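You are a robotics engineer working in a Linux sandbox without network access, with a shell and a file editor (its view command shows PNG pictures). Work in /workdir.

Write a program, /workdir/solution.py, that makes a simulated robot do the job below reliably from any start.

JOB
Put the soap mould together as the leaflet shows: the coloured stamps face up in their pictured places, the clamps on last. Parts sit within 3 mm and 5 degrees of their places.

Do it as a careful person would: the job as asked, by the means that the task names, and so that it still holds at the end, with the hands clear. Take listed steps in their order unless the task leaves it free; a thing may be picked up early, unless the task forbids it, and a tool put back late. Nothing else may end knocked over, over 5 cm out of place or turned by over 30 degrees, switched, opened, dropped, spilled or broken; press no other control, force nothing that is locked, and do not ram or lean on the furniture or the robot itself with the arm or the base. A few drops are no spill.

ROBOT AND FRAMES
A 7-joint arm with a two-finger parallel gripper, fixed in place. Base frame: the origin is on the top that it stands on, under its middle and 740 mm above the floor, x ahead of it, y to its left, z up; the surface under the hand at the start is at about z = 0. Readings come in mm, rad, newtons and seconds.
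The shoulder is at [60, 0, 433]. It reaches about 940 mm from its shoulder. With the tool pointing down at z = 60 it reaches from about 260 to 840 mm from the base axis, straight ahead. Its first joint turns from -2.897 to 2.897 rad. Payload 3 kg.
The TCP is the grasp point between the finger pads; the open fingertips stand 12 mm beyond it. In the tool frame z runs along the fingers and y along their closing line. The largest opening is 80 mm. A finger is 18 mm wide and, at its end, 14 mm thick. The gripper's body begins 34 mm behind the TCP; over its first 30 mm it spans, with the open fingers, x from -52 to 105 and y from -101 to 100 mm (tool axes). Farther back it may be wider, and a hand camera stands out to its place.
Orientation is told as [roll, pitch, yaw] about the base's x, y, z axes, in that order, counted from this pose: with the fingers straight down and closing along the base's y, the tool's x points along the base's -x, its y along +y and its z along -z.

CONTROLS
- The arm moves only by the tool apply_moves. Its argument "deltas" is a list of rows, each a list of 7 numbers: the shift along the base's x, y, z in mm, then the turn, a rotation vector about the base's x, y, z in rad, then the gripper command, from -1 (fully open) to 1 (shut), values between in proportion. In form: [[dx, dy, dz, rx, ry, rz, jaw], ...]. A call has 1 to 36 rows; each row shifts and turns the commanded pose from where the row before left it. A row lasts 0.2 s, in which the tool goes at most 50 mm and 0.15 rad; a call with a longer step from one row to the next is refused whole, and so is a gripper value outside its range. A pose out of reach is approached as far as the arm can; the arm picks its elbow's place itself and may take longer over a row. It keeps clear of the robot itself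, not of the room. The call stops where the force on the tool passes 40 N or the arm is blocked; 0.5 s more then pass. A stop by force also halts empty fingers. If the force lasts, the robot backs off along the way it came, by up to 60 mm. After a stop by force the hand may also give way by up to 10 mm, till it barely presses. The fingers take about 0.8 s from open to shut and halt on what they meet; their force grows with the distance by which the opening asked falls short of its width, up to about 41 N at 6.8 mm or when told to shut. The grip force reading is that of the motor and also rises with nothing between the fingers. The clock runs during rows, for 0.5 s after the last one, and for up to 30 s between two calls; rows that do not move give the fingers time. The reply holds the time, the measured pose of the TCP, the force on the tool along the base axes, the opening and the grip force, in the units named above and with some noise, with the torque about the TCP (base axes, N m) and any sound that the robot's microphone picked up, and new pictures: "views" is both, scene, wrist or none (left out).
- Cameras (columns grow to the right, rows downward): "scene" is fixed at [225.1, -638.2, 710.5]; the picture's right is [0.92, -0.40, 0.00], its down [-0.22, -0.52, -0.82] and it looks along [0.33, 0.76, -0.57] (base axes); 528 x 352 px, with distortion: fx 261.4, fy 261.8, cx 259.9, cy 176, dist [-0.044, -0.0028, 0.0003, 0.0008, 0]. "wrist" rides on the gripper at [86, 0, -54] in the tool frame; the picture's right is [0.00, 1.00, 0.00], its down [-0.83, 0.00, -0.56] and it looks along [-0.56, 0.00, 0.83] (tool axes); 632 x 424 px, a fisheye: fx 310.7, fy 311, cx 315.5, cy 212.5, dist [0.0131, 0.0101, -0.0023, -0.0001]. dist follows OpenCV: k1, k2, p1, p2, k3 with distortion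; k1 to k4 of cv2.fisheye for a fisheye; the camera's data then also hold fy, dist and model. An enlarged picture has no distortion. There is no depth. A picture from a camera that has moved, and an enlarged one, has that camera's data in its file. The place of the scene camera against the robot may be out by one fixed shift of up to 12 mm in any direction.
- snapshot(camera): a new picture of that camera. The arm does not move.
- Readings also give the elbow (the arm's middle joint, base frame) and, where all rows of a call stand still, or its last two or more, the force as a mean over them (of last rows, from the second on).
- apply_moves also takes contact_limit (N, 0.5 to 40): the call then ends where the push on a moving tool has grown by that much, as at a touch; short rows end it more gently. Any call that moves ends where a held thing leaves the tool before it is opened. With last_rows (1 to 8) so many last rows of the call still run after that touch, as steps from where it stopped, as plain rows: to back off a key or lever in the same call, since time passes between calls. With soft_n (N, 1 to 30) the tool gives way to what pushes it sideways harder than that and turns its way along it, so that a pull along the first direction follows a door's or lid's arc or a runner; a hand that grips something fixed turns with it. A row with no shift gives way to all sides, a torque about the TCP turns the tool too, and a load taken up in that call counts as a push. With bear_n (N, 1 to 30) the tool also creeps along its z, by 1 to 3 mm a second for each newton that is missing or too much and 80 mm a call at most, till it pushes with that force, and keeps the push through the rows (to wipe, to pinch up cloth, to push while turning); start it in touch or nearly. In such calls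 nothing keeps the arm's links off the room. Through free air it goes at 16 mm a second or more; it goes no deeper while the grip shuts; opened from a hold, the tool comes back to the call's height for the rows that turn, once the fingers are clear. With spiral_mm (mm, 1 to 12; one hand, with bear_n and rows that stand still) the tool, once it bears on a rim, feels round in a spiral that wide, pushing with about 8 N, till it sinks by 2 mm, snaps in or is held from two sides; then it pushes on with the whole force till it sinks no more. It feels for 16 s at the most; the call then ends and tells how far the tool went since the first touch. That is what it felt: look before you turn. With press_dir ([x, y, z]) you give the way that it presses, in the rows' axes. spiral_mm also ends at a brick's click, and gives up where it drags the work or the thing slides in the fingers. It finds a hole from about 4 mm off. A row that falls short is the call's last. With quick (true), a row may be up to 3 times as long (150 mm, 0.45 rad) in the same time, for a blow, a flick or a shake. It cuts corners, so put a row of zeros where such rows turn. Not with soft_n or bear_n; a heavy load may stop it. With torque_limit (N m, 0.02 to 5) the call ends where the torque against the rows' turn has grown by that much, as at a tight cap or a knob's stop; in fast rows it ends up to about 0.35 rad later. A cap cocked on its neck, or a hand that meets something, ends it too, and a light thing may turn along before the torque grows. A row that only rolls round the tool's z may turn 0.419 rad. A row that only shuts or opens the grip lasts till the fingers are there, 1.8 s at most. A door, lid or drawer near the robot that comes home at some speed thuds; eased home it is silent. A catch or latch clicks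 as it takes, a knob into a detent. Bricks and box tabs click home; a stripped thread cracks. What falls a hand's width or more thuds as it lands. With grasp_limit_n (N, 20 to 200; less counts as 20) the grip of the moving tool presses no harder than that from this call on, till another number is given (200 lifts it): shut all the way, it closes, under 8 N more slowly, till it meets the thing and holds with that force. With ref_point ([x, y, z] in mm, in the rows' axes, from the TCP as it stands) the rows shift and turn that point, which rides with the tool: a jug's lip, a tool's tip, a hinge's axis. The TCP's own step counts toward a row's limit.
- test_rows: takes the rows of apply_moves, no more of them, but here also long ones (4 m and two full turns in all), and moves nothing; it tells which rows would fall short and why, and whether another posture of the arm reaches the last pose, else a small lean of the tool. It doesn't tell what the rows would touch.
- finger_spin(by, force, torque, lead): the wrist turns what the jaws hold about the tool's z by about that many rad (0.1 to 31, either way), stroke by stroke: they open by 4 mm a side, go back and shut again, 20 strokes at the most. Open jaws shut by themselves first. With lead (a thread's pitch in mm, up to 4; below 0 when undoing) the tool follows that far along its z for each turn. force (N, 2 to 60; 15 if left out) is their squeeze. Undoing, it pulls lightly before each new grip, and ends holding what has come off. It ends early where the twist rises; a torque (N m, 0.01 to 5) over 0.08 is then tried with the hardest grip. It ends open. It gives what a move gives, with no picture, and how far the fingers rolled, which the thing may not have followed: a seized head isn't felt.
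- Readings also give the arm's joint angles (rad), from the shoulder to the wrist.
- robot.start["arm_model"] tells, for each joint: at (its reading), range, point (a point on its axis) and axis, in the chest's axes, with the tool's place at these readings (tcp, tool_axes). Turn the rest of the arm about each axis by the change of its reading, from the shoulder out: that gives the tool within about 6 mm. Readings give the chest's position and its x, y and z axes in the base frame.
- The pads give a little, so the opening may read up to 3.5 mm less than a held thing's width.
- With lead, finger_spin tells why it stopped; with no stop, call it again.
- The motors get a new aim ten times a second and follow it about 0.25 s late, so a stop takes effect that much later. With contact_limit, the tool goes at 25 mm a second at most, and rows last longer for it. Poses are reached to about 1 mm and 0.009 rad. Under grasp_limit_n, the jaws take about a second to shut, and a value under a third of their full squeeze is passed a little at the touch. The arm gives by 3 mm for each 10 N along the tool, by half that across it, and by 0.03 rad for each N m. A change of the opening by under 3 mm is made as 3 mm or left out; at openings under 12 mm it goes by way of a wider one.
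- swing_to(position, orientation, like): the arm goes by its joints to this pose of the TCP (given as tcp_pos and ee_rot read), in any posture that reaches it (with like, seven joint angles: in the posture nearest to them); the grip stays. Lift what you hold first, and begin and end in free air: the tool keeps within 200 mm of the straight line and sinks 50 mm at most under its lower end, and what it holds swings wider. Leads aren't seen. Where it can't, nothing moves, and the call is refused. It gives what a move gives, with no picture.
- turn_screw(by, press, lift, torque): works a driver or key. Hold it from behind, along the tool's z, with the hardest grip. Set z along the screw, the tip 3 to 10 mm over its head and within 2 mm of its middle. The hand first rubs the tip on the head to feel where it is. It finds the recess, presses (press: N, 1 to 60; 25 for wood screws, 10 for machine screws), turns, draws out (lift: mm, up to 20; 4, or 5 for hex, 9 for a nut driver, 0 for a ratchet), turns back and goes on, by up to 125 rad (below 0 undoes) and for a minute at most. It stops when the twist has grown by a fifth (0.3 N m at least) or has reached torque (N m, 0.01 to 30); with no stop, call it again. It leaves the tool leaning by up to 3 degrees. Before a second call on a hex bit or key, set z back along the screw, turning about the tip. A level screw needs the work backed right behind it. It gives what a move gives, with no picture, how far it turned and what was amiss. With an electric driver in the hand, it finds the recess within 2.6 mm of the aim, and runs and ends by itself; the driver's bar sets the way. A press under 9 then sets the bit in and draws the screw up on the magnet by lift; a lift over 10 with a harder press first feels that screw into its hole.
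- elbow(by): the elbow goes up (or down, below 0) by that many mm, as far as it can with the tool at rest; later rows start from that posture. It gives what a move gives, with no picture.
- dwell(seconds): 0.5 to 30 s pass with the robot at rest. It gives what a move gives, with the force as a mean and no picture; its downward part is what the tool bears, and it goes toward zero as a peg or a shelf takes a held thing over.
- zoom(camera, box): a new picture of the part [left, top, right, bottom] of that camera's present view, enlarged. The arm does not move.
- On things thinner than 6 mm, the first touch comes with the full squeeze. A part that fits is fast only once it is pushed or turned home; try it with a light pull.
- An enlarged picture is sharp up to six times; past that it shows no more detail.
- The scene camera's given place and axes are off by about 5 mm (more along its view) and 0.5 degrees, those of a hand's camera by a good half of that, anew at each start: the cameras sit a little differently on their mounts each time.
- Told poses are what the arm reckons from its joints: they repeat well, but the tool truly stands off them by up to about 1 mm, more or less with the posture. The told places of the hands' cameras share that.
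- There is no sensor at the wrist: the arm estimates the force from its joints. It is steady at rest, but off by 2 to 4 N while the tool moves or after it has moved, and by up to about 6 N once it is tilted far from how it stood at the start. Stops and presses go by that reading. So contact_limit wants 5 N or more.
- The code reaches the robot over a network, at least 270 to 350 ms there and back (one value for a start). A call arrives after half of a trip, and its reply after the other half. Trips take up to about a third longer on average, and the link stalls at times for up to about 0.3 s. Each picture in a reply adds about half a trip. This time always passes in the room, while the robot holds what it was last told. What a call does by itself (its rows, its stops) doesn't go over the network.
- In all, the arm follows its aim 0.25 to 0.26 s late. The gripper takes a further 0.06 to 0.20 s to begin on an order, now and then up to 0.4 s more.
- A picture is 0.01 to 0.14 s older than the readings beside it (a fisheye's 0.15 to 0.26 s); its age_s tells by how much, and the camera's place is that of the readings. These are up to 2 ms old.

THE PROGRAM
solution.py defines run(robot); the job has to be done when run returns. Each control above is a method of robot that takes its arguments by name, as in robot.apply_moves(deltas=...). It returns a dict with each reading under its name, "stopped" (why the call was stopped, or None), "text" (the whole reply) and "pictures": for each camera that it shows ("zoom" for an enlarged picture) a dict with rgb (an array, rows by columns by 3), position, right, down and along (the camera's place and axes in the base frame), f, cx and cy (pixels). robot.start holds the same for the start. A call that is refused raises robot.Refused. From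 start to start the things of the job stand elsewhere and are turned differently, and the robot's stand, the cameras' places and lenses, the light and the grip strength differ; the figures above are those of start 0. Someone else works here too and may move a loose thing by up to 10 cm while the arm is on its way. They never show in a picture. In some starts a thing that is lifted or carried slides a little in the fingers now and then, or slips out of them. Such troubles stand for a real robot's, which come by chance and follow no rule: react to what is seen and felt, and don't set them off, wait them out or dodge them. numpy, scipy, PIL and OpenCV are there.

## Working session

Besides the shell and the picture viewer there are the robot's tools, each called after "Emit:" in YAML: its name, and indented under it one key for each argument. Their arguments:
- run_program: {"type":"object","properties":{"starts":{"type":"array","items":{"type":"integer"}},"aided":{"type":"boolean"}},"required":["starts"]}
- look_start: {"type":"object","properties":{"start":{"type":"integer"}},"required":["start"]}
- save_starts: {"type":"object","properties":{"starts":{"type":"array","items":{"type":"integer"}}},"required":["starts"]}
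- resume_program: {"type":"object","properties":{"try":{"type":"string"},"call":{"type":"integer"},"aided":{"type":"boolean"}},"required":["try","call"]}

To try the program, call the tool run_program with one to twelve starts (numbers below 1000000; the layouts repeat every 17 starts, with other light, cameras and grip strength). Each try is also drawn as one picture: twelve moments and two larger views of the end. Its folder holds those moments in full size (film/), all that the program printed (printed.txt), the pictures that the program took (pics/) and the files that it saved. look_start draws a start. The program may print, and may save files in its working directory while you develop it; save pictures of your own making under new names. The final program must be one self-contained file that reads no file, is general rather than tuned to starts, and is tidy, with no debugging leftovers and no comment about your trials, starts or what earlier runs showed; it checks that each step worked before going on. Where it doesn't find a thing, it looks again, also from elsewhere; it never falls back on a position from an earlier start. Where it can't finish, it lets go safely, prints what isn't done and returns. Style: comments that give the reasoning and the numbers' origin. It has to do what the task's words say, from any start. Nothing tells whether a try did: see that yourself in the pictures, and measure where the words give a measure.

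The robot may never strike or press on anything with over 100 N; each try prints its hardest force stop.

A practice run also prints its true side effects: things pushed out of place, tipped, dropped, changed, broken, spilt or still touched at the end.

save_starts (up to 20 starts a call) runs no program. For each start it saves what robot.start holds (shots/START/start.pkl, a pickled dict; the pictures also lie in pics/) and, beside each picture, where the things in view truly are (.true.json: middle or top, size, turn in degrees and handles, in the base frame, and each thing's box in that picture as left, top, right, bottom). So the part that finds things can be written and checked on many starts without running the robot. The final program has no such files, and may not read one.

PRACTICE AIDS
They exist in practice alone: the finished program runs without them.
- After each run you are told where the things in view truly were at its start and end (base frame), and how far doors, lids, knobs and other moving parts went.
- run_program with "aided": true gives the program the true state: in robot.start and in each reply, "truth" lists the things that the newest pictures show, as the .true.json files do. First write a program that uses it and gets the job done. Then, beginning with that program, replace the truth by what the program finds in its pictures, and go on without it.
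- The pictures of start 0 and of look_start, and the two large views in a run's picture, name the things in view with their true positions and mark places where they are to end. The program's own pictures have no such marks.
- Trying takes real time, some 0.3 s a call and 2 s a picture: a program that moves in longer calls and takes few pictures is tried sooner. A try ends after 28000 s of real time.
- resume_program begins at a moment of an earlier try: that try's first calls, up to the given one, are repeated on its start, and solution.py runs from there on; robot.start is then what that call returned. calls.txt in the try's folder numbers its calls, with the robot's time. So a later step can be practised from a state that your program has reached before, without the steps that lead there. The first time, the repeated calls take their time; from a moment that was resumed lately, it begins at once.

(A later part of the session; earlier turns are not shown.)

```bash
cd /workdir && cat src/30_arm.py src/40_plan.py
```

```text
# ---------------------------------------------------------------- the arm

TOOL_DOWN = np.diag([-1.0, 1.0, -1.0])     # the tool's axes at roll = pitch = yaw = 0
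FULL_OPENING = 80.0
SHOULDER = np.array([60.0, 0.0, 433.0])
JOINT_MARGIN = 0.04                        # rad kept from every joint's stop


def tool_pose(position, yaw, pitch=0.0, roll=0.0):
    """At pitch 0 the camera looks along the yaw and 56 degrees down; more pitch steepens its view."""
    return pose(position, turn(2, yaw) @ turn(1, pitch) @ turn(0, roll) @ TOOL_DOWN)


def between(start, end, step=40.0, turn_step=.14):
    """Evenly spaced poses on the straight way, the start left out."""
    shift = end[:3, 3] - start[:3, 3]
    spin = to_rotvec(end[:3, :3] @ start[:3, :3].T)
    count = max(1, math.ceil(np.linalg.norm(shift) / step), math.ceil(np.linalg.norm(spin) / turn_step))
    return [pose(start[:3, 3] + shift * part, from_rotvec(spin * part) @ start[:3, :3])
            for part in np.arange(1, count + 1) / count]


def polar(position):
    """Distance and bearing from the first joint's axis."""
    x, y = position[0] - SHOULDER[0], position[1] - SHOULDER[1]
    return math.hypot(x, y), math.atan2(y, x)


def from_polar(radius, bearing, height):
    return np.array([SHOULDER[0] + radius * math.cos(bearing), SHOULDER[1] + radius * math.sin(bearing), height])


class Kinematics:
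    """The arm's model, to choose postures and to tell what is within reach."""

    def __init__(self, start):
        model = start['arm_model']
        chest = pose(start['chest position'], np.array(start['chest axes']).T)
        self.at, self.range = np.array(model['at']), np.array(model['range'])
        self.points = apply(chest, model['point'])
        self.axes = unit(np.array(model['axis']) @ chest[:3, :3].T)
        left, _, right = np.linalg.svd(np.array(model['tool_axes']).T)
        self.tool = chest @ pose(model['tcp'], left @ right)

    def forward(self, joints):
        """The tool's pose, and a point on each joint's axis with that axis."""
        frame, points, axes = np.eye(4), [], []
        for point, axis, angle in zip(self.points, self.axes, joints - self.at):
            points.append(frame[:3, :3] @ point + frame[:3, 3])
            axes.append(frame[:3, :3] @ axis)
            rotation = from_rotvec(axis * angle)
            frame = frame @ pose(point - rotation @ point, rotation)
        return frame @ self.tool, np.array(points), np.array(axes)

    def solve(self, tool, guess=None):
        """Joint angles for the pose with the elbow up, or None if it is out of reach."""
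        if guess is None:
            bearing = polar(apply(tool, [0, 0, -200]))[1]
            heading = tool[:3, 1]
            twist = wrap(math.atan2(-heading[0], heading[1]) - bearing - 45 * DEG) + 45 * DEG
            guess = [bearing, .4, 0, 2.0, 0, .8, -twist]
        joints = np.array(guess, float)
        low, high = self.range.T + [[JOINT_MARGIN], [-JOINT_MARGIN]]
        for _ in range(40):
            now, points, axes = self.forward(joints)
            # 200 mm is the tool's length: it makes turns comparable with shifts.
            miss = np.r_[tool[:3, 3] - now[:3, 3], 200 * to_rotvec(tool[:3, :3] @ now[:3, :3].T)]
            if np.linalg.norm(miss) < .5:
                return joints
            slope = np.c_[np.cross(axes, now[:3, 3] - points), 200 * axes].T
            # The third and fifth joints take the arm out of its upright plane: they are used sparingly.
            ease = np.array([1, 1, .1, 1, .3, 1, 1])
            for _ in range(2):
                step = ease * (slope.T @ np.linalg.solve((slope * ease) @ slope.T + 30 * np.eye(6), miss))
                ease[((joints <= low) & (step < 0)) | ((joints >= high) & (step > 0))] = 0
            moved = np.clip(joints + step * min(1, .5 / abs(step).max()), low, high)
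            if abs(moved - joints).max() < 2e-4:
                break
            joints = moved
        return None


class Arm:
    """Moves the tool through absolute poses and keeps the latest readings."""

    def __init__(self, robot):
        self.robot = robot
        self.model = Kinematics(robot.start)
        self.opening = FULL_OPENING          # as asked; the reading is self.width
        self._note(robot.start)
        self.aim = self.pose

    def _note(self, reply):
        self.reply = reply
        NOTE(reply)
        self.pose = pose(reply['tcp_pos'], Rotation.from_euler('xyz', reply['ee_rot']).as_matrix() @ TOOL_DOWN)
        self.width = reply['width']
        self.force = np.array(reply.get('mean force', reply['ft_force']))
        self.joints = np.array(reply['joint angles'])

    def _rows(self, poses, start):
        jaw = 1 - 2 * self.opening / FULL_OPENING
        return [[*map(float, b[:3, 3] - a[:3, 3]), *map(float, to_rotvec(b[:3, :3] @ a[:3, :3].T)), float(jaw)]
                for a, b in zip([start] + poses, poses)]

    def follow(self, poses, **options):
        """Goes through the poses, one a row.  Returns why it was stopped, or None."""
        for first in range(0, len(poses), 36):
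            chunk = poses[first:first + 36]
            self._note(self.robot.apply_moves(deltas=self._rows(chunk, self.aim), **options))
            self.aim = chunk[-1]
            miss = twist_between(self.aim, self.pose)
            short = np.linalg.norm(miss[:3]) > 6 or np.linalg.norm(miss[3:]) > 3 * DEG
            why = self.reply['stopped'] or (short and 'the arm fell short')
            if why:
                self.aim = self.pose
                return why
        return None

    def move(self, *targets, step=25.0, **options):
        """Straight from each pose to the next, `step` mm a row."""
        return self.follow([row for a, b in zip((self.aim,) + targets, targets) for row in between(a, b, step)], **options)

    def swing(self, target, joints):
        angles = Rotation.from_matrix(target[:3, :3] @ TOOL_DOWN).as_euler('xyz')
        self._note(self.robot.swing_to(position=target[:3, 3].tolist(), orientation=angles.tolist(),
                                       like=joints.tolist()))
        self.aim = self.pose if self.reply['stopped'] else target
        return self.reply['stopped']

    def set_opening(self, opening, **options):
        self.opening = float(np.clip(opening, 0, FULL_OPENING))
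        return self.follow([self.aim] * 3, **options)




# ---------------------------------------------------------------- planning grips and ways

TRAVEL_Z = 175.0               # a held part then passes well over the mould and the rests, which are under 80 mm high
ROOM_TO_TAKE, ROOM_TO_LEAVE = 9.0, 2.5      # mm between each open finger and the part; seated stamps stand 20 mm apart


def hand_boxes(opening):
    return finger_boxes(opening) + HAND_BODY + CAMERA_BOX


def lowest(boxes):
    return (boxes.centre[:, 2] - (abs(boxes.axes[:, 2]) * boxes.half).sum(1)).min()


def highest(boxes):
    return (boxes.centre[:, 2] + (abs(boxes.axes[:, 2]) * boxes.half).sum(1)).max()


class Grip:
    """The tool's pose in a part's frame, the width between the pads, how deep they reach, and how awkward it is."""

    def __init__(self, tool, width, bite, cost=0.0):
        self.tool, self.width, self.bite, self.cost = tool, width, bite, cost


@functools.lru_cache(None)
def grips_for(kind):
    """All grips, with their tool poses and costs.  The fingers come over any face, leaning about their closing line."""
    size, grips, axes = SHAPES[kind].size, [], np.eye(3)
    for close, over in itertools.permutations(range(3), 2):
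        if size[close] > FULL_OPENING - 2 * ROOM_TO_TAKE:
            continue
        along = 3 - close - over
        most = max(size[along] / 2 - 8, 0)
        offsets = [s * d for d in (0, 10, 20, 35, 55, 75, 100) if d <= most for s in ((1, -1) if d else (1,))]
        bites = [d for d in (3.2, 5, 6, 10, 14, 20) if d < size[over] and (d > 4 or size[over] < 5)]
        for face, side, lean, offset, bite in itertools.product(
                (1, -1), (1, -1), np.arange(-40, 41, 10) * DEG, offsets, bites):
            z, y = -face * axes[over], side * axes[close]
            x = np.cross(y, z)
            reach = 12 * math.cos(lean) + 9 * abs(math.sin(lean))        # from the TCP to the pad's deepest corner
            tool = pose(offset * axes[along] - (size[over] / 2 - bite + reach) * z - 6 * math.sin(lean) * x,
                        np.c_[x, y, z] @ turn(1, lean))
            # Its weight twists a part out of a grip that is off its middle, shallow or on a pad's corner.
            cost = (abs(offset) / (8 + .2 * most)) ** 1.3 + 12 / bite + (lean / (25 * DEG)) ** 2 + size[close] / 30
            # Only the near end shows how far along itself a plain plank sits in the fingers.
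            if kind not in ('stamp', 'side') and abs(apply(tool, CAMERA_BOX.centre[0])[0]) < size[0] / 2 + 17:
                cost += 3
            grips.append(Grip(tool, size[close], bite, cost))
    return grips, np.array([grip.tool for grip in grips]), np.array([grip.cost for grip in grips])


class Way:
    """Tool poses from a working pose out into free air, and the arm's posture at the last."""

    def __init__(self, poses, joints):
        self.poses, self.joints = poses, joints


class Target:
    """Where a part is to go: into a place of the mould, or (without one) on to the table."""

    def __init__(self, frame, place=None):
        self.pose, self.place = frame, place
        self.depth, self.guided = (place.depth, place.guided) if place else (0, 0)


class Plan:
    def __init__(self, part, grip, target, fetch, cost):
        self.part, self.grip, self.target, self.fetch, self.cost = part, grip, target, fetch, cost


class Planner:
    def __init__(self, model, room, mount):
        self.model, self.room, self.mount = model, room, mount      # mount: the camera in the tool's frame

    def obstacles(self, *left_out):
        return boxes_of(self.room.without(*left_out)) + STAND + FOOT + self.room.walls

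    @staticmethod
    def fits(hand, tool, obstacles, margin):
        placed = hand.at(tool)
        return lowest(placed) > .6 and placed.gap(obstacles, margin + 1) > margin

    def way_out(self, tool, hand, load, rise, obstacles, margin):
        """Rises by at least `rise`, then goes on to the travel height: upright if it can, else aslant."""
        joints = self.model.solve(tool)
        if joints is None:
            return None
        bearing = polar(tool[:3, 3])[1]
        outward, ahead = np.array([math.cos(bearing), math.sin(bearing), 0]), np.array([1., 0, 0])
        hang = tool[2, 3] - lowest((hand + load).at(tool))
        climb = np.array([0, 0, max(TRAVEL_Z, hang + 125, tool[2, 3] + rise + 20) - tool[2, 3]])
        for first, aside, level in ((rise + 20, 0 * ahead, 0), (rise + 20, 70 * outward, 0), (rise, 70 * outward, 0),
                                    (rise, 140 * outward, 0), (rise, 110 * ahead, 0), (rise, -70 * outward, 0),
                                    (rise, 110 * ahead, .6), (rise, 110 * outward, .6)):
            up = np.array([0, 0, min(first, climb[2] - 10)])
            poses = [tool] + [shifted(tool, offset) for offset in [up] + [up + level * aside] * (level > 0) + [climb + aside]]
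            steps = [p for a, b in zip(poses, poses[1:]) for p in between(a, b, 20)]
            if not all(self.fits(hand, p, obstacles, margin) for p in steps):
                continue
            if not all(load.at(p).gap(obstacles, 1) > .5 for p in steps if p[2, 3] - tool[2, 3] >= rise):
                continue
            posture = joints
            for step in steps[1::2] + poses[-1:]:
                posture = None if posture is None else self.model.solve(step, posture)
            # The robot swings only to and from postures with the elbow well up.
            plain = None if posture is None else self.model.solve(poses[-1])
            if plain is not None and abs(plain[2]) < .4:
                return Way(poses, plain)
        return None

    def bring(self, part, grip, target, obstacles):
        """The way out from the target, along which the part is brought."""
        hand = hand_boxes(grip.width + 2 * ROOM_TO_LEAVE)
        tool, margin = shifted(target.pose @ grip.tool, [0, 0, target.guided]), .5 if target.place else 10
        if not self.fits(hand, tool, obstacles, margin):
            return None
        return self.way_out(tool, hand, part.shape.boxes.at(inverse(grip.tool)),
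                            max(target.depth + 8 - target.guided, grip.bite + 5), obstacles, margin)

    def plan(self, part, targets, refused=(), effort=40):
        """The handiest grip that takes the part from where it is to one of the targets, or None."""
        grips, tools, costs = grips_for(part.kind)
        obstacles, rise, ranked = self.obstacles(part), self.rise_for(part), []
        for n, target in enumerate(targets):
            ends = [frame @ tools for frame in (part.pose, target.pose)]
            # The tool points down more than sideways, and its fingers close about level.
            good = np.all([(end[:, 2, 2] < -.3) & (abs(end[:, 2, 1]) < .5) for end in ends], 0)
            total = costs + sum(self._strain(end) for end in ends)
            for grip in refused:        # grips like one that has failed come last
                total += 4 * (abs(tools - grip.tool) < [.2, .2, .2, 12]).all((1, 2))
            ranked += [(total[k], k, n) for k in np.flatnonzero(good)]
        ranked.sort()
        hopeless = set()
        for loss, margin in ((0, 5), (2, 2.5), (4, 1)):
            fetches, tried = {}, 0
            for cost, k, n in ranked:
                grip, target = grips[k], targets[n]
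                if (k, n) in hopeless or fetches.get(k, True) is None:
                    continue
                hand, tool = hand_boxes(grip.width + 2 * ROOM_TO_TAKE), part.pose @ grip.tool
                if (not self.fits(hand, tool, obstacles, margin) or self.model.solve(tool) is None
                        or part.shape.hull.at(inverse(grip.tool)).gap(HAND_BODY + CAMERA_BOX, 6) < 5):
                    fetches[k] = None
                elif not self.bring(part, grip, target, obstacles):
                    hopeless.add((k, n))
                else:
                    fetches[k] = self.way_out(tool, hand, part.shape.boxes.at(inverse(grip.tool)),
                                              max(rise, grip.bite + 5), obstacles, margin)
                    if fetches[k]:
                        return Plan(part, grip, target, fetches[k], cost + loss)
                    tried += 1
                    if tried > effort:
                        break
        return None

    def free_spots(self, part, rotations):
        """Targets on the emptiest handy patch of the table, for the part turned in these ways."""
        obstacles = self.obstacles(part)
        need = max(part.shape.size[0] / 2 + 30, 125)

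        def worth(spot):
            gap = min(Boxes([*spot[:2], 40], np.eye(3), [1, 1, 60]).gap(obstacles, need), self.room.inside(spot))
            return gap - abs(polar(spot)[0] - 480) / 20 - np.linalg.norm(spot[:2] - part.pose[:2, 3]) / 100

        spot = max((from_polar(radius, bearing * DEG, 0) for radius in range(330, 700, 45) for bearing in range(-110, 111, 5)),
                   key=worth)
        return [Target(pose(spot + [0, 0, abs(rotation[2]) @ part.shape.size / 2],
                            turn(2, polar(spot)[1] + quarter * math.pi / 2) @ rotation))
                for rotation in rotations for quarter in range(4)]

    def vantage(self, points, height, twists):
        """A reachable tool pose and posture from which the camera sees the points from about this height."""
        middle = points.mean(0)
        radius, bearing = polar(middle)
        obstacles, screens = self.obstacles(), boxes_of(self.room.all('leaflet')) + STAND + FOOT
        trials = []
        for (rank, twist), pitch, out, back, up in itertools.product(
                enumerate(twists), (25, 12, 38, 0, -15), (0, 60, -60, 120, -120, 200, -200), (0, 50, 100), (0, 60, 140)):
            tool = tool_pose((0, 0, 0), bearing + twist * DEG, pitch * DEG)
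            eye = (from_polar(radius + out, bearing, middle[2] + height + up)
                   - turn(2, bearing + twist * DEG) @ [back, 0, 0])
            tool[:3, 3] = eye - tool[:3, :3] @ self.mount[:3, 3]
            x, y, z = apply(inverse(tool @ self.mount), points).T
            # The picture reaches 39 degrees up; from 15 degrees down the fingers are in it.
            seen = (abs(np.arctan2(x, z)) < 50 * DEG) & (abs(np.arctan2(y, z) + 10 * DEG) < 26 * DEG)
            cost = np.linalg.norm(eye - middle) / 40 + 12 * (1 - seen.mean()) + .5 * rank + abs(pitch - 20) / 60
            trials.append((cost + self._strain(tool[None])[0] / 2, tool, eye))
        best = None
        for cost, tool, eye in sorted(trials, key=lambda trial: trial[0])[:400]:
            if best and cost > best[0]:
                break
            cost += 12 * screens.hide(eye, points).mean()
            body = hand_boxes(FULL_OPENING).at(tool)
            if (not best or cost < best[0]) and lowest(body) > 125 and body.gap(obstacles, 31) > 30:
                joints = self.model.solve(tool)
                if joints is not None and abs(joints[2]) < .5:
                    best = cost, tool, joints
        return best and best[1:]

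    def swing_is_clear(self, start, end, body, obstacles):
        """Follows the straight way between two postures."""
        for part in np.linspace(0, 1, 3 + int(abs(end - start).max() / .08))[1:-1]:
            placed = body.at(self.model.forward(start + part * (end - start))[0])
            if lowest(placed) < 95 or placed.gap(obstacles, 13) < 12:
                return False
        return True

    @staticmethod
    def _strain(tools):
        """What it costs the arm to hold the tool so: it likes its wrist 300 to 730 mm out, and the last joint off its stops."""
        wrist = tools[:, :2, 3] - 250 * tools[:, :2, 2] - SHOULDER[:2]
        radius = np.linalg.norm(wrist, axis=1)
        twist = wrap(np.arctan2(-tools[:, 0, 1], tools[:, 1, 1]) - np.arctan2(wrist[:, 1], wrist[:, 0]) - 45 * DEG)
        return (np.maximum(0, 300 - radius) / 25 + np.maximum(0, radius - 730) / 15
                + np.maximum(0, abs(twist) - 145 * DEG) / (10 * DEG) + 3 * (1 + tools[:, 2, 2]))

    def rise_for(self, part):
        """How far the part must go straight up to be clear of what it stands in or beside."""
        near = [thing for thing in self.room.without(part) if thing.kind != 'leaflet' and part.hull.gap(thing.hull, 9) < 4]
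        return max([0] + [highest(thing.hull) - lowest(part.hull) for thing in near]) + 6
```

```bash
cd /workdir && cat src/50_work.py src/90_job.py src/95_debug.py
```

```text
# ---------------------------------------------------------------- the hand and its eye

TOUCH = 9.0            # N: above the force reading's own wander, and too little to harm anything
HOVER = 7.0            # mm between a held part and its seat's rim while both are measured
SURE = .3              # the least score for a part seen from close by


class Trouble(Exception):
    """A step did not work out; the part is tried afresh."""


class Hand:
    """Looks, travels and keeps track of what the fingers hold."""

    def __init__(self, robot):
        self.robot, self.arm = robot, Arm(robot)
        self.camera, self.room = Camera(), Room()
        mount = inverse(self.arm.pose) @ View(robot.start['pictures']['wrist'], self.camera).told
        self.planner = Planner(self.arm.model, self.room, mount)
        self.held, self.grip = None, None
        self.way = None                  # the way out, while the hand is down among the things
        self.last_seen = {}              # by a part's name, where it was before it got lost

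    def _view(self, picture):
        # The fingers are drawn a little large, but not towards each other, where a held part's edges are.
        return View(picture, self.camera, (finger_boxes(self.arm.width + 7).grown(2) + HAND_BODY).at(self.arm.pose))

    def look(self):
        return self._view(NOTE(self.robot.snapshot(camera='wrist'))['pictures']['wrist'])

    def enlarge(self, view, points):
        """An enlarged picture of the part of the view that holds these points, by six times at most."""
        height, width = view.rgb.shape[:2]
        pixels = view.project(points)
        half = np.clip(np.ptp(pixels, axis=0).max() / 2 + 14, width / 12, height / 2 - 1)
        middle = np.clip((pixels.min(0) + pixels.max(0)) / 2, half, np.array([width, height]) - half)
        box = [int(value) for value in (*(middle - half), *(middle + half))]
        return self._view(self.robot.zoom(camera='wrist', box=box)['pictures']['zoom'])

    def look_at(self, points, height, twists=(0, 180, 90, -90)):
        vantage = self.planner.vantage(points, height, twists)
        if not vantage:
            raise Trouble('no place to look from')
        self.travel(*vantage)
        return self.look()

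    def body(self):
        hand = hand_boxes(self.arm.width)
        return hand + self.held.shape.hull.at(self.held.local) if self.held else hand

    def travel(self, target, joints):
        """Swings to a pose in free air: directly, or else by way of higher ones."""
        arm = self.arm

        def aloft(tool):
            radius, bearing = polar(tool[:3, 3])
            high = pose(from_polar(np.clip(radius, 400, 600), bearing, 420), tool[:3, :3])
            return high, arm.model.solve(high)

        self.withdraw()
        obstacles = self.planner.obstacles(self.held)
        for _ in range(2):
            here, there = aloft(arm.pose), aloft(target)
            halfway = aloft(arm.model.forward((arm.joints + joints) / 2)[0])
            for via in ([], [halfway], [there], [here], [here, halfway, there]):
                stops = via + [(target, joints)]
                postures = [arm.joints] + [posture for _, posture in stops]
                if all(posture is not None for posture in postures) and all(
                        self.planner.swing_is_clear(a, b, self.body(), obstacles) for a, b in zip(postures, postures[1:])):
                    try:
                        for stop in stops:
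                            self.check(arm.swing(*stop))
                        return
                    except self.robot.Refused:
                        LOG('  refused', arm.joints, stop[1], arm.pose[:3, 3], stop[0][:3, 3])
            # The robot does not swing out of a cramped posture, but it does go up and out in a straight line.
            up = shifted(arm.aim, [0, 0, max(0, 300 - arm.aim[2, 3])])
            out = pose([*aloft(up)[0][:2, 3], up[2, 3]], up[:3, :3])
            for path in ([up, out], [out]):
                steps = [step for a, b in zip([arm.aim] + path, path) for step in between(a, b, 20)]
                if all(self.body().at(step).gap(obstacles, 6) > 5 for step in steps):
                    arm.move(*path)
                    self.check()
                    break
        raise Trouble('no clear way')

    def check(self, stopped=None):
        """Raises the trouble, if the last move was stopped or has lost what the fingers held."""
        if self.held and self.arm.width < self.grip.width - min(4, self.grip.width / 2):
            part, self.held = self.held, None
            self.forget(part)
            raise Trouble(f'the {part.name} slipped out')
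        if stopped:
            raise Trouble(stopped)

    def forget(self, part):
        self.last_seen[part.name] = part.pose[:3, 3]
        self.room.things = self.room.without(part)

    def descend(self, way):
        """Comes down a way from free air to its last corner, slowly once the fingers are near the things."""
        self.travel(way.poses[-1], way.joints)
        self.way = way
        self.check(self.arm.move(*way.poses[-2:0:-1], step=14))

    def withdraw(self):
        """Goes straight up from wherever the hand is, and on along the way out."""
        way, self.way = self.way, None
        if way:
            rise = way.poses[1][2, 3] - self.arm.aim[2, 3]
            if rise > 1:
                self.check(self.arm.move(shifted(self.arm.aim, [0, 0, rise]), step=9))
            self.check(self.arm.move(*way.poses[2:]))

    def settle_on(self, target):
        """The arm ignores turns under half a degree, so it comes to the pose from a wider turn and from above."""
        aside = pose(target[:3, 3] + [0, 0, 4], turn(2, 1.5 * DEG) @ target[:3, :3])
        self.check(self.arm.move(aside, aside, target, target, step=12))


def run(robot):
    assembler = Assembler(robot)
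    assembler.survey()
    for place in assembler.places:
        LOG(place.name, f"t={assembler.arm.reply['t']:.0f}")
        if not assembler.fill(place):
            print('not done:', place.name)
            break
    with contextlib.suppress(Trouble):
        assembler.put_away()


np.set_printoptions(precision=1,suppress=True,linewidth=170)
_L=[]
def LOG(*a):
    _L.append(' '.join(str(x) for x in a)); open('log.txt','a').write(_L[-1]+'\n')
_print=print
def print(*a):
    LOG('!!',*a); _print(str(' '.join(map(str,a)))[:110])
def TW(a,b): return twist_between(a,b)*[1,1,1,57.3,57.3,57.3]
_N=[0]
def SAVE(view,probes,k=1.5):
    im=cv2.resize(view.rgb,None,fx=k,fy=k,interpolation=cv2.INTER_CUBIC)
    for p in probes:
        if p.view is view:
            for q,a in zip(view.project(apply(p.thing.pose,p.points)),p.agreed):
                cv2.circle(im,tuple(int(round(((x+.5)*k-.5)*8)) for x in q),8,(0,255,0) if a>.25 else (255,0,0),-1,cv2.LINE_AA,3)
    _N[0]+=1; cv2.imwrite(f'm{_N[0]}.jpg',im[...,::-1]); _L and open('log.txt','a').write(f'[m{_N[0]}]')
import pickle
_D=[0]
def DUMP(tag,a,*views):
    T=a.room.things; _D[0]+=1
    pickle.dump(dict(tag=tag,things=[(t.kind,t.colour,t.pose,None if t.carrier is None else 'base' if t.carrier is a.base else 'arm') for t in T],
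        places=[T.index(p.part) if p.part in T else -1 for p in a.places],offset=a.camera.offset,table=a.camera.table,pose=a.arm.pose,width=a.arm.width,
        joints=a.arm.joints,grip=a.grip and dict(vars(a.grip)),outline=a.room.outline,walls=vars(a.room.walls),start={k:v for k,v in a.robot.start.items() if k!='pictures'},mount=a.planner.mount,
        views=[({**v.lens,'rgb':cv2.imencode('.png',v.rgb)[1]},vars(v.screen)) for v in views]),open(f'd{_D[0]}.pkl','wb'))
    open('log.txt','a').write(f'[d{_D[0]}]')
_T=[None]
def NOTE(r):
    if r.get('truth') and r.get('pictures'): _T[0]=r['truth']
    if 'thud' in r.get('text','') or r.get('sound'): LOG('  SOUND',r.get('sound'),r['t'])
    return r
def TRUE(a,part):
    c=[t for t in _T[0] or [] if part.name.split()[0] in t['name'].replace('mould ','').replace('dark ','') or part.kind in t['name'] and not part.colour]
    if c:
        t=min(c,key=lambda t:np.linalg.norm(t['centre']-part.pose[:3,3])); d=(t['centre']-part.pose[:3,3])@part.pose[:3,:3]
        LOG('    true-est',d,f"tilt {t.get('tilt',0)} est {np.degrees(np.arccos(min(1,abs(part.pose[2,2])))):.1f}")
```

```bash
cd /workdir && cat src/60_parts.py
```

```text
# ---------------------------------------------------------------- finding, taking and seating parts

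# Further tries at a seat, in mm along and across the part, in case the pictures mislead a little.
NUDGES = ((0, 0), (0, 0), (.9, 0), (-.9, 0), (0, .7), (0, -.7), (1.8, 0), (-1.8, 0))
UPRIGHT = [np.eye(3)]
ON_END = [turn(1, -math.pi / 2), turn(1, math.pi / 2)]


class Assembler(Hand):
    def __init__(self, robot):
        super().__init__(robot)
        self.base = None
        self.places = [place for step in leaflet_steps() for place in step]

    # ------------------------------------------------------------ finding

    def survey(self):
        """Looks over the table from two rings of poses, 400 mm up, and learns how the camera sits."""
        arm, room, views = self.arm, self.room, []
        self.check(arm.move(shifted(arm.aim, [0, 0, max(0, 400 - arm.aim[2, 3])]), step=40))
        for radius, pitch, bearings in ((360, 38, (85, 50, 17, -17, -50, -85)), (560, 16, (-60, -25, 10, 45, 78))):
            for bearing in bearings:
                tool = tool_pose(from_polar(radius, bearing * DEG, 400), bearing * DEG, pitch * DEG)
                self.travel(tool, arm.model.solve(tool))
                views.append(self.look())
        self.camera.table = table_colour(views)
        room.find_table(views)
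        room.find_leaflet(views)
        found = room.find_base(views)
        if found is None:
            raise Trouble('the base is nowhere to be seen')
        base = Thing('base', found)
        close = [self.look_at(apply(found, .7 * corners_of(base.shape)), 290, [twist]) for twist in (-90, 0, 90, 180)]
        agreed = calibrate(base, close + best_views(base, views, room.things, 3), room.things)
        LOG(f'cal {agreed:.2f}', base.pose[:3, 3], TW(np.eye(4), self.camera.offset))
        if agreed < .5:
            raise Trouble('the views of the base disagree')
        self.base = base
        room.things.append(base)
        self.scan(views + close, room.area())

    def scan(self, views, area):
        """Adds to the room what the views show of the missing things, upright ones first."""
        room = self.room
        DUMP('scan', self, *views)
        room.find_parts(views, area, [3], [2])
        room.find_rests(views, area)
        if room.missing:
            room.find_parts(views, area, [0], [1, 0])
        LOG('  scan: missing', [colour or kind for kind, colour in room.missing])

    def search(self, place):
        """Looks from closer by for a part that suits the place: where one was last, at the rests, then all over."""
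        room = self.room
        spots = [from_polar(radius, bearing * DEG, 0) for radius, step in ((260, 60), (490, 32), (720, 22))
                 for bearing in range(-120, 121, step)]
        first = [self.last_seen[place.name]] if place.name in self.last_seen else []
        first += [rest.pose[:3, 3] for kind in SLOTS for rest in room.all(kind) if place.kind != 'stamp']
        spots = first + sorted((spot for spot in spots if room.inside(spot) > 40),
                               key=lambda spot: np.linalg.norm(spot - (first or [self.base.pose[:3, 3]])[0]))
        for spot in spots:
            points = np.array([[x, y, 0] for x in (-90, 90) for y in (-90, 90)]) + [*spot[:2], 10]
            views = []
            for twists in ((0, 180), (90, -90)):
                with contextlib.suppress(Trouble):
                    views.append(self.look_at(points, 270, twists))
                    room.forget_what_has_gone(views[-1])
            self.scan(views, Area(spot[:2] - 270, spot[:2] + 270))
            if room.loose(place.kind, place.colour):
                return
        raise Trouble(f'no {place.name} is to be seen')

    def inspect(self, part):
        """Takes a close look, and returns the part as it then appears."""
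        room = self.room
        view = self.look_at(apply(part.pose, corners_of(part.shape, 12)), 210)
        DUMP('inspect', self, view)
        seen, score = reconsider(part, view, room.without(part))
        LOG(f'  inspect {seen.name} {score:.2f}', TW(part.pose, seen.pose))
        self.forget(part)
        if score > SURE:
            rivals = room.loose(seen.kind, seen.colour)
            if (seen.kind, seen.colour) not in room.missing and rivals:
                self.forget(rivals[-1])
            if (seen.kind, seen.colour) in room.missing:
                room.things.append(seen)
        known = len(room.things)
        room.forget_what_has_gone(view)
        if score <= SURE or len(room.things) < known:
            self.scan([view], Area(part.pose[:2, 3] - 250, part.pose[:2, 3] + 250))
        if seen not in room.things or seen.kind != part.kind:
            raise Trouble(f'the {part.name} is not where it was')
        if seen.kind == 'stamp' and abs(seen.pose[2, 2]) > .7:
            close = self.enlarge(view, apply(seen.pose, corners_of(seen.shape)))
            weigh(seen, [view, close], room.without(seen), (2, 1), level_unknown(seen, 2, .02, 1, .02))
            turn_to_motif(seen, close)
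        return seen

    # ------------------------------------------------------------ taking

    def pick(self, plan):
        arm, part, grip = self.arm, plan.part, plan.grip
        arm.opening = grip.width + 2 * ROOM_TO_TAKE
        self.descend(plan.fetch)
        before = part.pose
        view = self.look()
        DUMP('near', self, view)
        score = weigh(part, [view], self.room.without(part), (5, 2.5, 1.2), level_unknown(part, 2, .03, 1, .01))
        LOG(f'  near {score:.2f}', TW(before, part.pose))
        if score < SURE:
            self.last_seen[part.name], part.pose = before[:3, 3], before
            raise Trouble(f'the {part.name} is not under the hand')
        tool = part.pose @ grip.tool
        tool[2, 3] += max(0, .6 - lowest(finger_boxes(arm.opening).at(tool)))
        self.settle_on(shifted(tool, [0, 0, min(grip.bite + 8, arm.aim[2, 3] - tool[2, 3])]))
        stopped = arm.move(tool, step=10, contact_limit=TOUCH + 3)
        if stopped and arm.pose[2, 3] - tool[2, 3] > 2:
            raise Trouble(f'the fingers met something on the way to the {part.name}: {stopped}')
        arm.set_opening(0)
        LOG('  width', arm.width)
        # The pads give, so the opening reads up to 3.5 mm under the part's width.
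        if not -min(3.6, grip.width / 2) < arm.width - grip.width < 1.5:
            arm.set_opening(grip.width + 2 * ROOM_TO_TAKE)
            raise Trouble(f'the fingers missed the {part.name}')
        self.held, self.grip = part, grip
        part.ride(arm)
        self.withdraw()

    # ------------------------------------------------------------ measuring

    def measure_held(self, view, doubt=False):
        """Finds the part in the fingers, where it may have slid or turned between the pads.

        Only its edges count, since its colour is lost in the hand's shadow.
        """
        held, others = self.held, self.room.without(self.held)
        across = abs(held.local[1, :3]) > .7

        def trial(shift, sink, pivot, reach):
            thing = Thing(held.kind, self.arm.pose @ pose((shift, 0, sink), turn(1, pivot * DEG)) @ held.local, held.colour)
            unknown = Unknown(thing, 'local', np.r_[np.where(across, .7, reach * .6), np.where(across, reach / 100, .008)])
            probes = fit([thing], [view], [unknown], others, [r for r in (5, 2, 1) if r <= reach])
            return evidence(thing, [view], others, probes)[0], thing

        DUMP('held', self, view)
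        score, best = trial(0, 0, 0, 2)
        LOG(f'  held {score:.2f}', TW(held.pose, best.pose))
        if doubt or score < .72:
            # Another hold has to explain the picture clearly better to be believed.
            for shift, sink, pivot in itertools.product((0, -7, 7, -15, 15), (0, 6), (0, -8, 8, -20, 20)):
                other, thing = trial(shift, sink, pivot, 5)
                if other - .04 > score:
                    score, best = other - .04, thing
            LOG(f'  held again {score:.2f}', TW(held.pose, best.pose))
        held.pose = best.pose
        TRUE(self, held)
        return score

    def measure_mould(self, view, reaches, part=None):
        """Fits the base and all that sits on it to one picture.  Returns the score of the base, or of the part in doubt."""
        base = self.base
        seated = [thing for thing in self.room.things if thing.carrier is base and thing is not part]
        unknowns = [Unknown(base, 'local', [reaches[0] / 2, reaches[0] / 2, .7, .002, .002, reaches[0] / 400])]
        for thing in seated:
            unknowns.append(Unknown(thing, 'local', [.3, .3, .15, .004, .001, .003]))
            unknowns[-1].prior = self.seat_of(thing)
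        if part:
            unknowns.append(Unknown(part, 'local', [2, 2, 3, .05, .05, .03]))
        things = [base] + seated + [part] * bool(part)
        probes = fit(things, [view], unknowns, self.room.without(*things), reaches)
        SAVE(view, probes)
        return evidence(part or base, [view], self.room.things, probes)[0]

    def seat_of(self, part):
        """The pose, in the base's frame, of the part's place, turned the way the part is."""
        place = next(place for place in self.places if place.part is part)
        return min(place.poses, key=lambda seat: np.linalg.norm(twist_between(seat, part.local)[3:]))

    def locate_base(self, view):
        """Makes sure that the base is still where it was, else finds it again."""
        before = self.base.pose
        score = self.measure_mould(view, (6, 3, 1.5))
        LOG(f'  base {score:.2f}', TW(before, self.base.pose))
        if score < .42:
            views = [self.look_at(apply(before, corners_of(self.base.shape)), 380, twists) for twists in ((0, 180), (90, -90))]
            found = self.room.find_base(views)
            self.base.pose = before if found is None else found
            raise Trouble('the base is not where it was')

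    def misfit(self, part, seat):
        """How far the part's corners stand above, and beside, where they belong."""
        corners = corners_of(part.shape)
        off = apply(inverse(self.base.pose) @ part.pose, corners) - apply(seat, corners)
        return off[:, 2].max(), np.linalg.norm(off[:, :2], axis=1).max()

    # ------------------------------------------------------------ putting

    def bring(self, target):
        """Carries the held part down to just over the target, checking both on the way."""
        part = self.held
        for _ in range(3):
            way = self.planner.bring(part, self.grip, target, self.planner.obstacles(part))
            if not way:
                raise Trouble(f'the {part.name} cannot be brought there in this grip')
            if np.linalg.norm(twist_between(way.poses[-1], self.arm.pose) * [1, 1, 1, 100, 100, 100]) < 12:
                break
            self.travel(way.poses[-1], way.joints)
            view = self.look()
            if self.measure_held(view) < .45:
                raise Trouble(f'the {part.name} has shifted in the fingers')
            self.grip = Grip(inverse(part.local), self.grip.width, self.grip.bite)
            if target.place:
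                seat = inverse(self.base.pose) @ target.pose
                self.locate_base(view)
                target.pose = self.base.pose @ seat
            way = self.planner.bring(part, self.grip, target, self.planner.obstacles(part)) or way
            break
        self.way = way
        self.check(self.arm.move(*way.poses[:0:-1], step=14))

    def lower(self, tool):
        """Goes down till the part, or a finger, bears on something."""
        self.arm.move(shifted(tool, [0, 0, -3]), step=5, contact_limit=TOUCH)
        self.check()

    def let_go(self):
        part = self.held
        part.ride(None)
        self.held = None
        self.arm.set_opening(self.grip.width + 2 * ROOM_TO_LEAVE)
        return part

    def set_down(self, target):
        part = self.held
        self.bring(target)
        self.settle_on(shifted(target.pose @ inverse(part.local), [0, 0, HOVER]))
        self.lower(target.pose @ inverse(part.local))
        self.let_go()
        part.pose = shifted(part.pose, [0, 0, -lowest(part.hull)])
        self.withdraw()

    def seat(self, target):
        """Lowers the held part into its place; where it catches on a rim, it is lifted and measured again."""
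        part, place, arm = self.held, target.place, self.arm
        seat = inverse(self.base.pose) @ target.pose
        self.bring(target)
        for attempt, (along, across) in enumerate(NUDGES):
            def tool(height):
                return shifted(nudged(self.base.pose @ seat, [along, across, 0, 0, 0, 0]) @ inverse(part.local), [0, 0, height])

            self.settle_on(tool(place.depth + HOVER))
            view = self.look()
            self.measure_held(view, doubt=attempt > 0)
            before = self.base.pose
            score = self.measure_mould(view, (3, 1.5, .9))
            LOG(f'  hover {score:.2f}', TW(before, self.base.pose))
            self.settle_on(tool(place.depth + 4))
            self.lower(tool(0))
            short = arm.pose[2, 3] - tool(0)[2, 3]
            view = self.look()
            self.measure_held(view)
            self.measure_mould(view, (3, 1.5, .9))
            above, beside = self.misfit(part, seat)
            LOG(f'  peck {along, across} short {short:.1f} above {above:.1f} beside {beside:.1f}', TW(self.base.pose @ seat, part.pose), arm.reply['stopped'] and 'stop', arm.force)
            # Once it is well under the last rim, it can only go on to its seat.
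            limit = min(place.depth * .6, place.guided + 4)
            if min(above, short + .6) < limit and above < limit + 3 and beside < 3:
                break
            self.check(arm.move(shifted(arm.aim, [0, 0, max(2, tool(place.depth + 3)[2, 3] - arm.aim[2, 3])]), step=8))
        else:
            raise Trouble(f'the {part.name} does not go in')
        self.let_go()
        self.check(arm.move(shifted(arm.aim, [0, 0, self.way.poses[1][2, 3] - arm.aim[2, 3]]), step=9))
        part.ride(self.base)
        part.local, place.part = seat, part
        self.confirm(place, self.look())
        self.withdraw()

    def confirm(self, place, view):
        """A part that the picture does not show in its seat counts as loose again."""
        part = place.part
        seat = self.seat_of(part)
        DUMP('confirm', self, view)
        score = self.measure_mould(view, (4, 2, 1), part)
        above, beside = self.misfit(part, seat)
        LOG(f'  confirm {part.name} {score:.2f} above {above:.1f} beside {beside:.1f}')
        TRUE(self, part)
        if score < .4 or above > min(2.5, place.depth * .7) or beside > 2.5:
            part.ride(None)
            place.part = None
            raise Trouble(f'the {part.name} does not sit in its place')

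    # ------------------------------------------------------------ one place

    def targets(self, place):
        return [Target(self.base.pose @ seat, place) for seat in place.poses]

    def advance(self, place, refused):
        """Seats a part in the place, or else moves one to where it can be taken better."""
        planner = self.planner
        if not self.room.loose(place.kind, place.colour):
            self.search(place)
        parts = self.room.loose(place.kind, place.colour)
        if len(parts) > 1:
            plans = [planner.plan(part, self.targets(place), refused) for part in parts]
            parts = [parts[np.argmin([plan.cost if plan else np.inf for plan in plans])]]
        part = self.inspect(parts[0])
        plan = planner.plan(part, self.targets(place), refused)
        if not plan or 'divider' not in part.kind:
            # An awkward grip is only good for bringing the part out to where a better one can be had.
            spots = planner.free_spots(part, UPRIGHT)
            frame, part.pose = part.pose, spots[0].pose
            better = planner.plan(part, self.targets(place), refused)
            part.pose = frame
            if not plan or (better and better.grip.cost < plan.grip.cost - 1):
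                plan = (planner.plan(part, spots, refused) or plan
                        or planner.plan(part, planner.free_spots(part, ON_END), refused))
        if not plan:
            raise Trouble(f'there is no way to take the {part.name}')
        LOG(f'  plan {plan.cost:.1f}', 'seat' if plan.target.place else 'table', plan.grip.tool[:3, 3], f'lean {np.degrees(np.arccos(-(part.pose @ plan.grip.tool)[2, 2])):.0f} bite', plan.grip.bite)
        refused.append(plan.grip)
        self.pick(plan)
        if plan.target.place:
            self.seat(plan.target)
        else:
            self.set_down(plan.target)
            refused.clear()

    def put_away(self):
        """Frees the hand: what it holds goes on to a free patch of the table, the way up it is."""
        self.withdraw()
        if self.held:
            part = self.held
            up = np.argmax(abs(part.pose[2, :3]))
            rotation = (turn(1, -math.pi / 2), turn(0, math.pi / 2), np.eye(3))[up]
            rotation = turn(0, math.pi * (part.pose[2, up] < 0)) @ rotation
            obstacles = self.planner.obstacles(part)
            for target in self.planner.free_spots(part, [rotation]):
                if self.planner.bring(part, self.grip, target, obstacles):
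                    return self.set_down(target)
            raise Trouble(f'there is nowhere to put the {part.name}')

    def fill(self, place, tries=4):
        refused = []
        for _ in range(tries):
            try:
                self.put_away()
                self.advance(place, refused)
            except Trouble as trouble:
                print(f'{place.name}: {trouble}')
            if place.part:
                return True
        return False
```

```bash
cd /workdir && cat tmp/dev.py tmp/sd.py tmp/par.sh; ls runs; ls tmp; grep -n "def length_agrees" -A25 tmp/src_v1/*.py | head -60
```

```text
import glob,json,sys,time,pickle,os
exec(compile(''.join(open(f).read() for f in sorted(glob.glob('/workdir/src/*.py'))),'/workdir/tmp/all.py','exec'))
open('/workdir/tmp/all.py','w').write(''.join(open(f).read() for f in sorted(glob.glob('/workdir/src/*.py'))))
print=_print; LOG=print
np.set_printoptions(precision=2,suppress=True,linewidth=170)
def loadpic(path):
    path=path.replace('.png','')
    d=json.load(open(path+'.json')); d={k:(np.array(v) if isinstance(v,list) else v) for k,v in d.items()}
    d['rgb']=cv2.imread(path+'.png')[...,::-1].copy(); return d
def draw(view,probes,k=1):
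    im=cv2.resize(view.rgb,None,fx=k,fy=k,interpolation=cv2.INTER_CUBIC)
    for p in probes:
        if p.view is view:
            for q,a in zip(view.project(apply(p.thing.pose,p.points)),p.agreed):
                cv2.circle(im,tuple(int(round(((x+.5)*k-.5)*8)) for x in q),8,(0,255,0) if a>.25 else (255,0,0),-1,cv2.LINE_AA,3)
    return im
def savemont(ims,cols,path='/workdir/tmp/a.png'):
    H=max(a.shape[0] for a in ims); W=max(a.shape[1] for a in ims)
    ims=[cv2.copyMakeBorder(a,0,H-a.shape[0],0,W-a.shape[1],0) for a in ims]
    while len(ims)%cols: ims.append(ims[0]*0)
    cv2.imwrite(path,np.vstack([np.hstack(ims[i:i+cols]) for i in range(0,len(ims),cols)])[...,::-1])
def show(T): return f'{T[:3,3]} rpy {np.degrees(Rotation.from_matrix(T[:3,:3]).as_euler("xyz"))}'
CT=pose([86,0,-54],np.array([[0,1,0],[-.8272,0,-.5619],[-.5619,0,.8272]]).T)
def mkview(f,cam,w=80):
    v=View(loadpic(f),cam); v.screen=(finger_boxes(w).grown(2)+HAND_BODY).at(v.told@inverse(CT)); return v
def dims(things,views,U,others=(),reach=1.8,pix=False):
    "joint linear solve for plane offsets (symmetric in x)"
    probes=[]
    for t in things:
        bl=boxes_of(o for o in (*things,*others) if o is not t)
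        probes+=[p for p in (EdgeProbe(t,v,bl,reach) for v in views) if p.count]
    idx={id(u.owner):6*n for n,u in enumerate(U)}; N=6*len(U); keys={}; ent=[]; r0=0; rows=[]
    for p in probes:
        w=apply(p.thing.pose,p.points); b=np.zeros((p.count,N)); v=p.view
        for o,f,s in((p.thing,p.thing.pose,1),(v.camera,v.frame,-1),(v,v.told@v.error,-1)):
            if id(o) in idx: b[:,idx[id(o)]:idx[id(o)]+6]=s*p.jacobian(f,w)
        rows.append(b); sl=p.slope@p.thing.pose[:3,:3]; E=p.thing.shape.edge_ends[p.edge]
        for i in range(p.count):
            for k in range(3):
                if E[i,0,k]==E[i,1,k]:
                    c=E[i,0,k]; sg=np.sign(c) if k==0 else 1
                    ent.append((r0+i,keys.setdefault((p.thing.kind,'xyz'[k],round(c*sg,2)),len(keys)),sl[i,k]*sg))
            if pix and v.lens.get('model'):
                for k in range(2): ent.append((r0+i,keys.setdefault(('pix','uv'[k],0),len(keys)),p.normal[i,k]))
        r0+=p.count
    J=np.zeros((r0,N+len(keys))); J[:,:N]=np.concatenate(rows)
    for r,c,v in ent: J[r,N+c]+=v
    off,st=(np.concatenate(x) for x in zip(*(p.peaks() for p in probes)))
    sc=np.concatenate([p.scale for p in probes]); sh=np.concatenate([p.share for p in probes]); nz=np.hypot(.35,.12*sc)
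    K=np.r_[np.concatenate([u.sigma for u in U])**-2.,np.ones(len(keys))*2]; x=np.zeros(J.shape[1])
    dr=np.r_[np.concatenate([twist_between(u.prior,u.value) for u in U]),np.zeros(len(keys))]
    for g in np.geomspace(reach/1.5,.15,15):
        bel=st*np.exp(-.5*((off-(J@x)[:,None])/np.hypot(g*sc,nz)[:,None])**2); b=bel.argmax(1)[:,None]
        w=np.take_along_axis(bel,b,1)[:,0]*sh/nz**2; tg=np.take_along_axis(off,b,1)[:,0]
        x=np.linalg.solve(J.T@(w[:,None]*J)+np.diag(K),J.T@(w*tg)-K*dr)
    last=None
    for k in sorted(keys):
        if k[:2]!=last: print('\n',*k[:2],end=': '); last=k[:2]
        print(f'{k[2]}>{k[2]+x[N+keys[k]]:.2f}',end=' ')
    print()
    return x[:N].reshape(-1,6)
def survey(n):
    out,tr,st=pickle.load(open(sorted(glob.glob(f'/workdir/runs/*_start{n}/survey.pkl'))[0],'rb'))
    cam=Camera(); vs=[]
    for o in out:
        v=View(o,cam); v.screen=(finger_boxes(80).grown(3)+HAND_BODY).at(v.told@inverse(CT)); vs.append(v)
    return vs,tr,st
def survey2(n):
    out,tr,st=pickle.load(open(sorted(glob.glob(f'/workdir/runs/*_start{n}/survey2.pkl'))[-1],'rb'))
    cam=Camera(); vs=[]
    for o in out:
        v=View(o,cam); v.screen=(finger_boxes(80).grown(3)+HAND_BODY).at(v.told@inverse(CT)); vs.append(v)
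    return vs,tr,st
def tri(obs):
    from scipy.optimize import least_squares
    r=least_squares(lambda p:np.concatenate([v.project(p)-np.array(q) for v,q in obs]),[200,0,50]); return r.x,abs(r.fun).max()
def truth_things(tr):
    out=[]
    for t in tr:
        nm=t['name']; T=pose(t['centre'],turn(2,t['yaw']*DEG)); col=None
        if 'stamp' in nm: k='stamp'; col=nm.split()[0]; T[2,3]=5.5; T=T@pose((0,0,0),turn(2,90*DEG))
        elif 'base' in nm: k='base'
        elif 'rest' in nm: k='long rest' if t['size'][1]>200 else 'short rest'
        elif 'leaflet' in nm:
            if 'leaflet' not in SHAPES: continue
            k='leaflet'; T=pose(t['centre'][:2]+[0],T[:3,:3])@pose((0,-96.5,0))@LEAFLET_LEAN
        elif nm in('long divider','short divider'): k=nm
        else: k=nm.split()[-1]
        if k not in SHAPES: continue
        if t.get('tilt',0)>45 and k!='stamp': T=T@pose((0,0,0),turn(0,90*DEG))
        if not any(o.kind==k and np.linalg.norm(o.pose[:3,3]-T[:3,3])<8 for o in out): out.append(Thing(k,T,col))
    return out
def restore(path):
    import types
    s=pickle.load(open(path if path.endswith('.pkl') else path+'.pkl','rb')); a=Assembler.__new__(Assembler)
    a.camera=Camera(); a.camera.offset=s['offset']; a.camera.table=s['table']; a.room=Room(); a.room.outline=s['outline']; a.room.walls=Boxes(**s['walls'])
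    a.arm=types.SimpleNamespace(pose=s['pose'],aim=s['pose'],width=s['width'],joints=s['joints'],model=Kinematics(s['start']))
    a.planner=Planner(a.arm.model,a.room,s['mount']); a.places=[p for st in leaflet_steps() for p in st]; a.held=None; a.way=None; a.last_seen={}; a.tag=s['tag']
    T=a.room.things=[Thing(k,p,c) for k,c,p,_ in s['things']]; a.base=(a.room.all('base') or [None])[0]
    for t,(_,_,_,c) in zip(T,s['things']):
        if c: t.ride(a.base if c=='base' else a.arm)
        if c=='arm': a.held=t
    for p,i in zip(a.places,s['places']): p.part=T[i] if i>=0 else None
    a.grip=None
    if s['grip']: a.grip=Grip.__new__(Grip); vars(a.grip).update(s['grip'])
    return a,[View({**l,'rgb':cv2.imdecode(l['rgb'],1)},a.camera,Boxes(**b)) for l,b in s['views']]
SAVE=DUMP=TRUE=lambda *a,**k:None
# sd.py run d1 d2 ... : show the dumps with the model's edges (as stored), k=scale
exec(open('/workdir/tmp/dev.py').read())
ims=[]; k=float(os.environ.get('K',1.25))
for d in sys.argv[2:]:
    a,vs=restore(f'runs/{sys.argv[1]}/d{d}'); v=vs[int(os.environ.get('V',0))]
    im=cv2.resize(v.rgb,None,fx=k,fy=k,interpolation=cv2.INTER_CUBIC)
    if not os.environ.get('RAW'):
      for t in a.room.things:
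        p=EdgeProbe(t,v,boxes_of(a.room.without(t)),1)
        if p.count:
            for q in p.pixels: cv2.circle(im,tuple(int(round(((x+.5)*k-.5)*8)) for x in q),8,(0,255,0) if t is a.held else (0,0,255),-1,cv2.LINE_AA,3)
    cv2.putText(im,f'{d} {a.tag}',(3,14),0,.5,(255,255,0),1); ims.append(im)
savemont(ims,min(len(ims),int(os.environ.get('C',2))))
#!/bin/bash
# par.sh script args... : runs half of the args in each of two processes
export OMP_NUM_THREADS=1 OPENBLAS_NUM_THREADS=1
s=$1; shift; a=("$@"); h=$(( (${#a[@]}+1)/2 ))
python3 $s "${a[@]:0:$h}" > /workdir/tmp/o1.txt 2>&1 &
python3 $s "${a[@]:$h}" > /workdir/tmp/o2.txt 2>&1; wait; cat /workdir/tmp/o1.txt /workdir/tmp/o2.txt
002_start1
003_start4
004_start2
005_start3
006_start2
007_start0
008_start2
009_start2
010_start2
011_start17
011_start18
011_start19
011_start20
011_start21
011_start22
012_start21
012_start23
012_start24
012_start25
012_start26
012_start27
012_start28
012_start29
012_start30
012_start31
012_start32
012_start33
013_start20
014_start20
015_start35
015_start37
015_start39
015_start41
015_start42
015_start44
015_start46
015_start47
015_start50
016_start2
017_start13
017_start16
017_start5
017_start7
018_start53
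019_start51
019_start53
019_start57
019_start60
020_start51
020_start53
020_start57
020_start60
a.png
aid.py
all.py
b.png
c.png
cal8.pkl
cam.py
det.py
dev.py
job.py
job0.py
lf.py
lib0.py
list.py
list.txt
mont.py
mos.py
o1.txt
o2.txt
par.sh
pl.py
sc0.png
sc1.png
sc2.png
sd.py
src_v1
sv.py
t1.py
t2.py
t3.py
truths.py
tmp/src_v1/25_search.py:151:def length_agrees(thing, views, others):
tmp/src_v1/25_search.py-152-    """From 0 to 1: whether the colour along the top reaches both ends of the thing and stops there."""
tmp/src_v1/25_search.py-153-    half, up = thing.shape.size / 2, np.argmax(abs(thing.pose[2, :3]))
tmp/src_v1/25_search.py-154-    if up == 0:
tmp/src_v1/25_search.py-155-        return 1.0
tmp/src_v1/25_search.py-156-    blockers, result = boxes_of(other for other in others if other is not thing) + STAND + FOOT, 1.0
tmp/src_v1/25_search.py-157-    for sign in (-1, 1):
tmp/src_v1/25_search.py-158-        points = np.zeros((6, 3))
tmp/src_v1/25_search.py-159-        points[:, 0] = sign * (half[0] + np.array([-7, -5, -3, 4, 6, 8]))
tmp/src_v1/25_search.py-160-        points[:, up] = np.sign(thing.pose[2, up]) * half[up]
tmp/src_v1/25_search.py-161-        points = apply(thing.pose, points)
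tmp/src_v1/25_search.py-162-        steps = []
tmp/src_v1/25_search.py-163-        for view in views:
tmp/src_v1/25_search.py-164-            if view.shows(points + [0, 0, 1], blockers).all():
tmp/src_v1/25_search.py-165-                values = sample(likeness(view, thing.material), view.project(points))
tmp/src_v1/25_search.py-166-                # Seen from beyond this end, its end face lies behind the outer points.
tmp/src_v1/25_search.py-167-                behind = thing.hull.hide(view.eye, view.eye + 2 * (points[3:] - view.eye))
tmp/src_v1/25_search.py-168-                steps.append(values[:3].mean() * (1 - (values[3:] * ~behind).mean()))
tmp/src_v1/25_search.py-169-        result *= .6 + .4 * (np.mean(steps) if steps else .5)
tmp/src_v1/25_search.py-170-    return result
tmp/src_v1/25_search.py-171-
tmp/src_v1/25_search.py-172-
tmp/src_v1/25_search.py-173-def level_unknown(thing, shift, spin, lift=.5, tilt=.003):
tmp/src_v1/25_search.py-174-    """Lets a thing slide and turn on what it stands on, and hardly rise or tilt."""
tmp/src_v1/25_search.py-175-    up = abs(thing.pose[2, :3]) > .7
tmp/src_v1/25_search.py-176-    return Unknown(thing, 'local', np.r_[np.where(up, lift, shift), np.where(up, spin, tilt)])
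```

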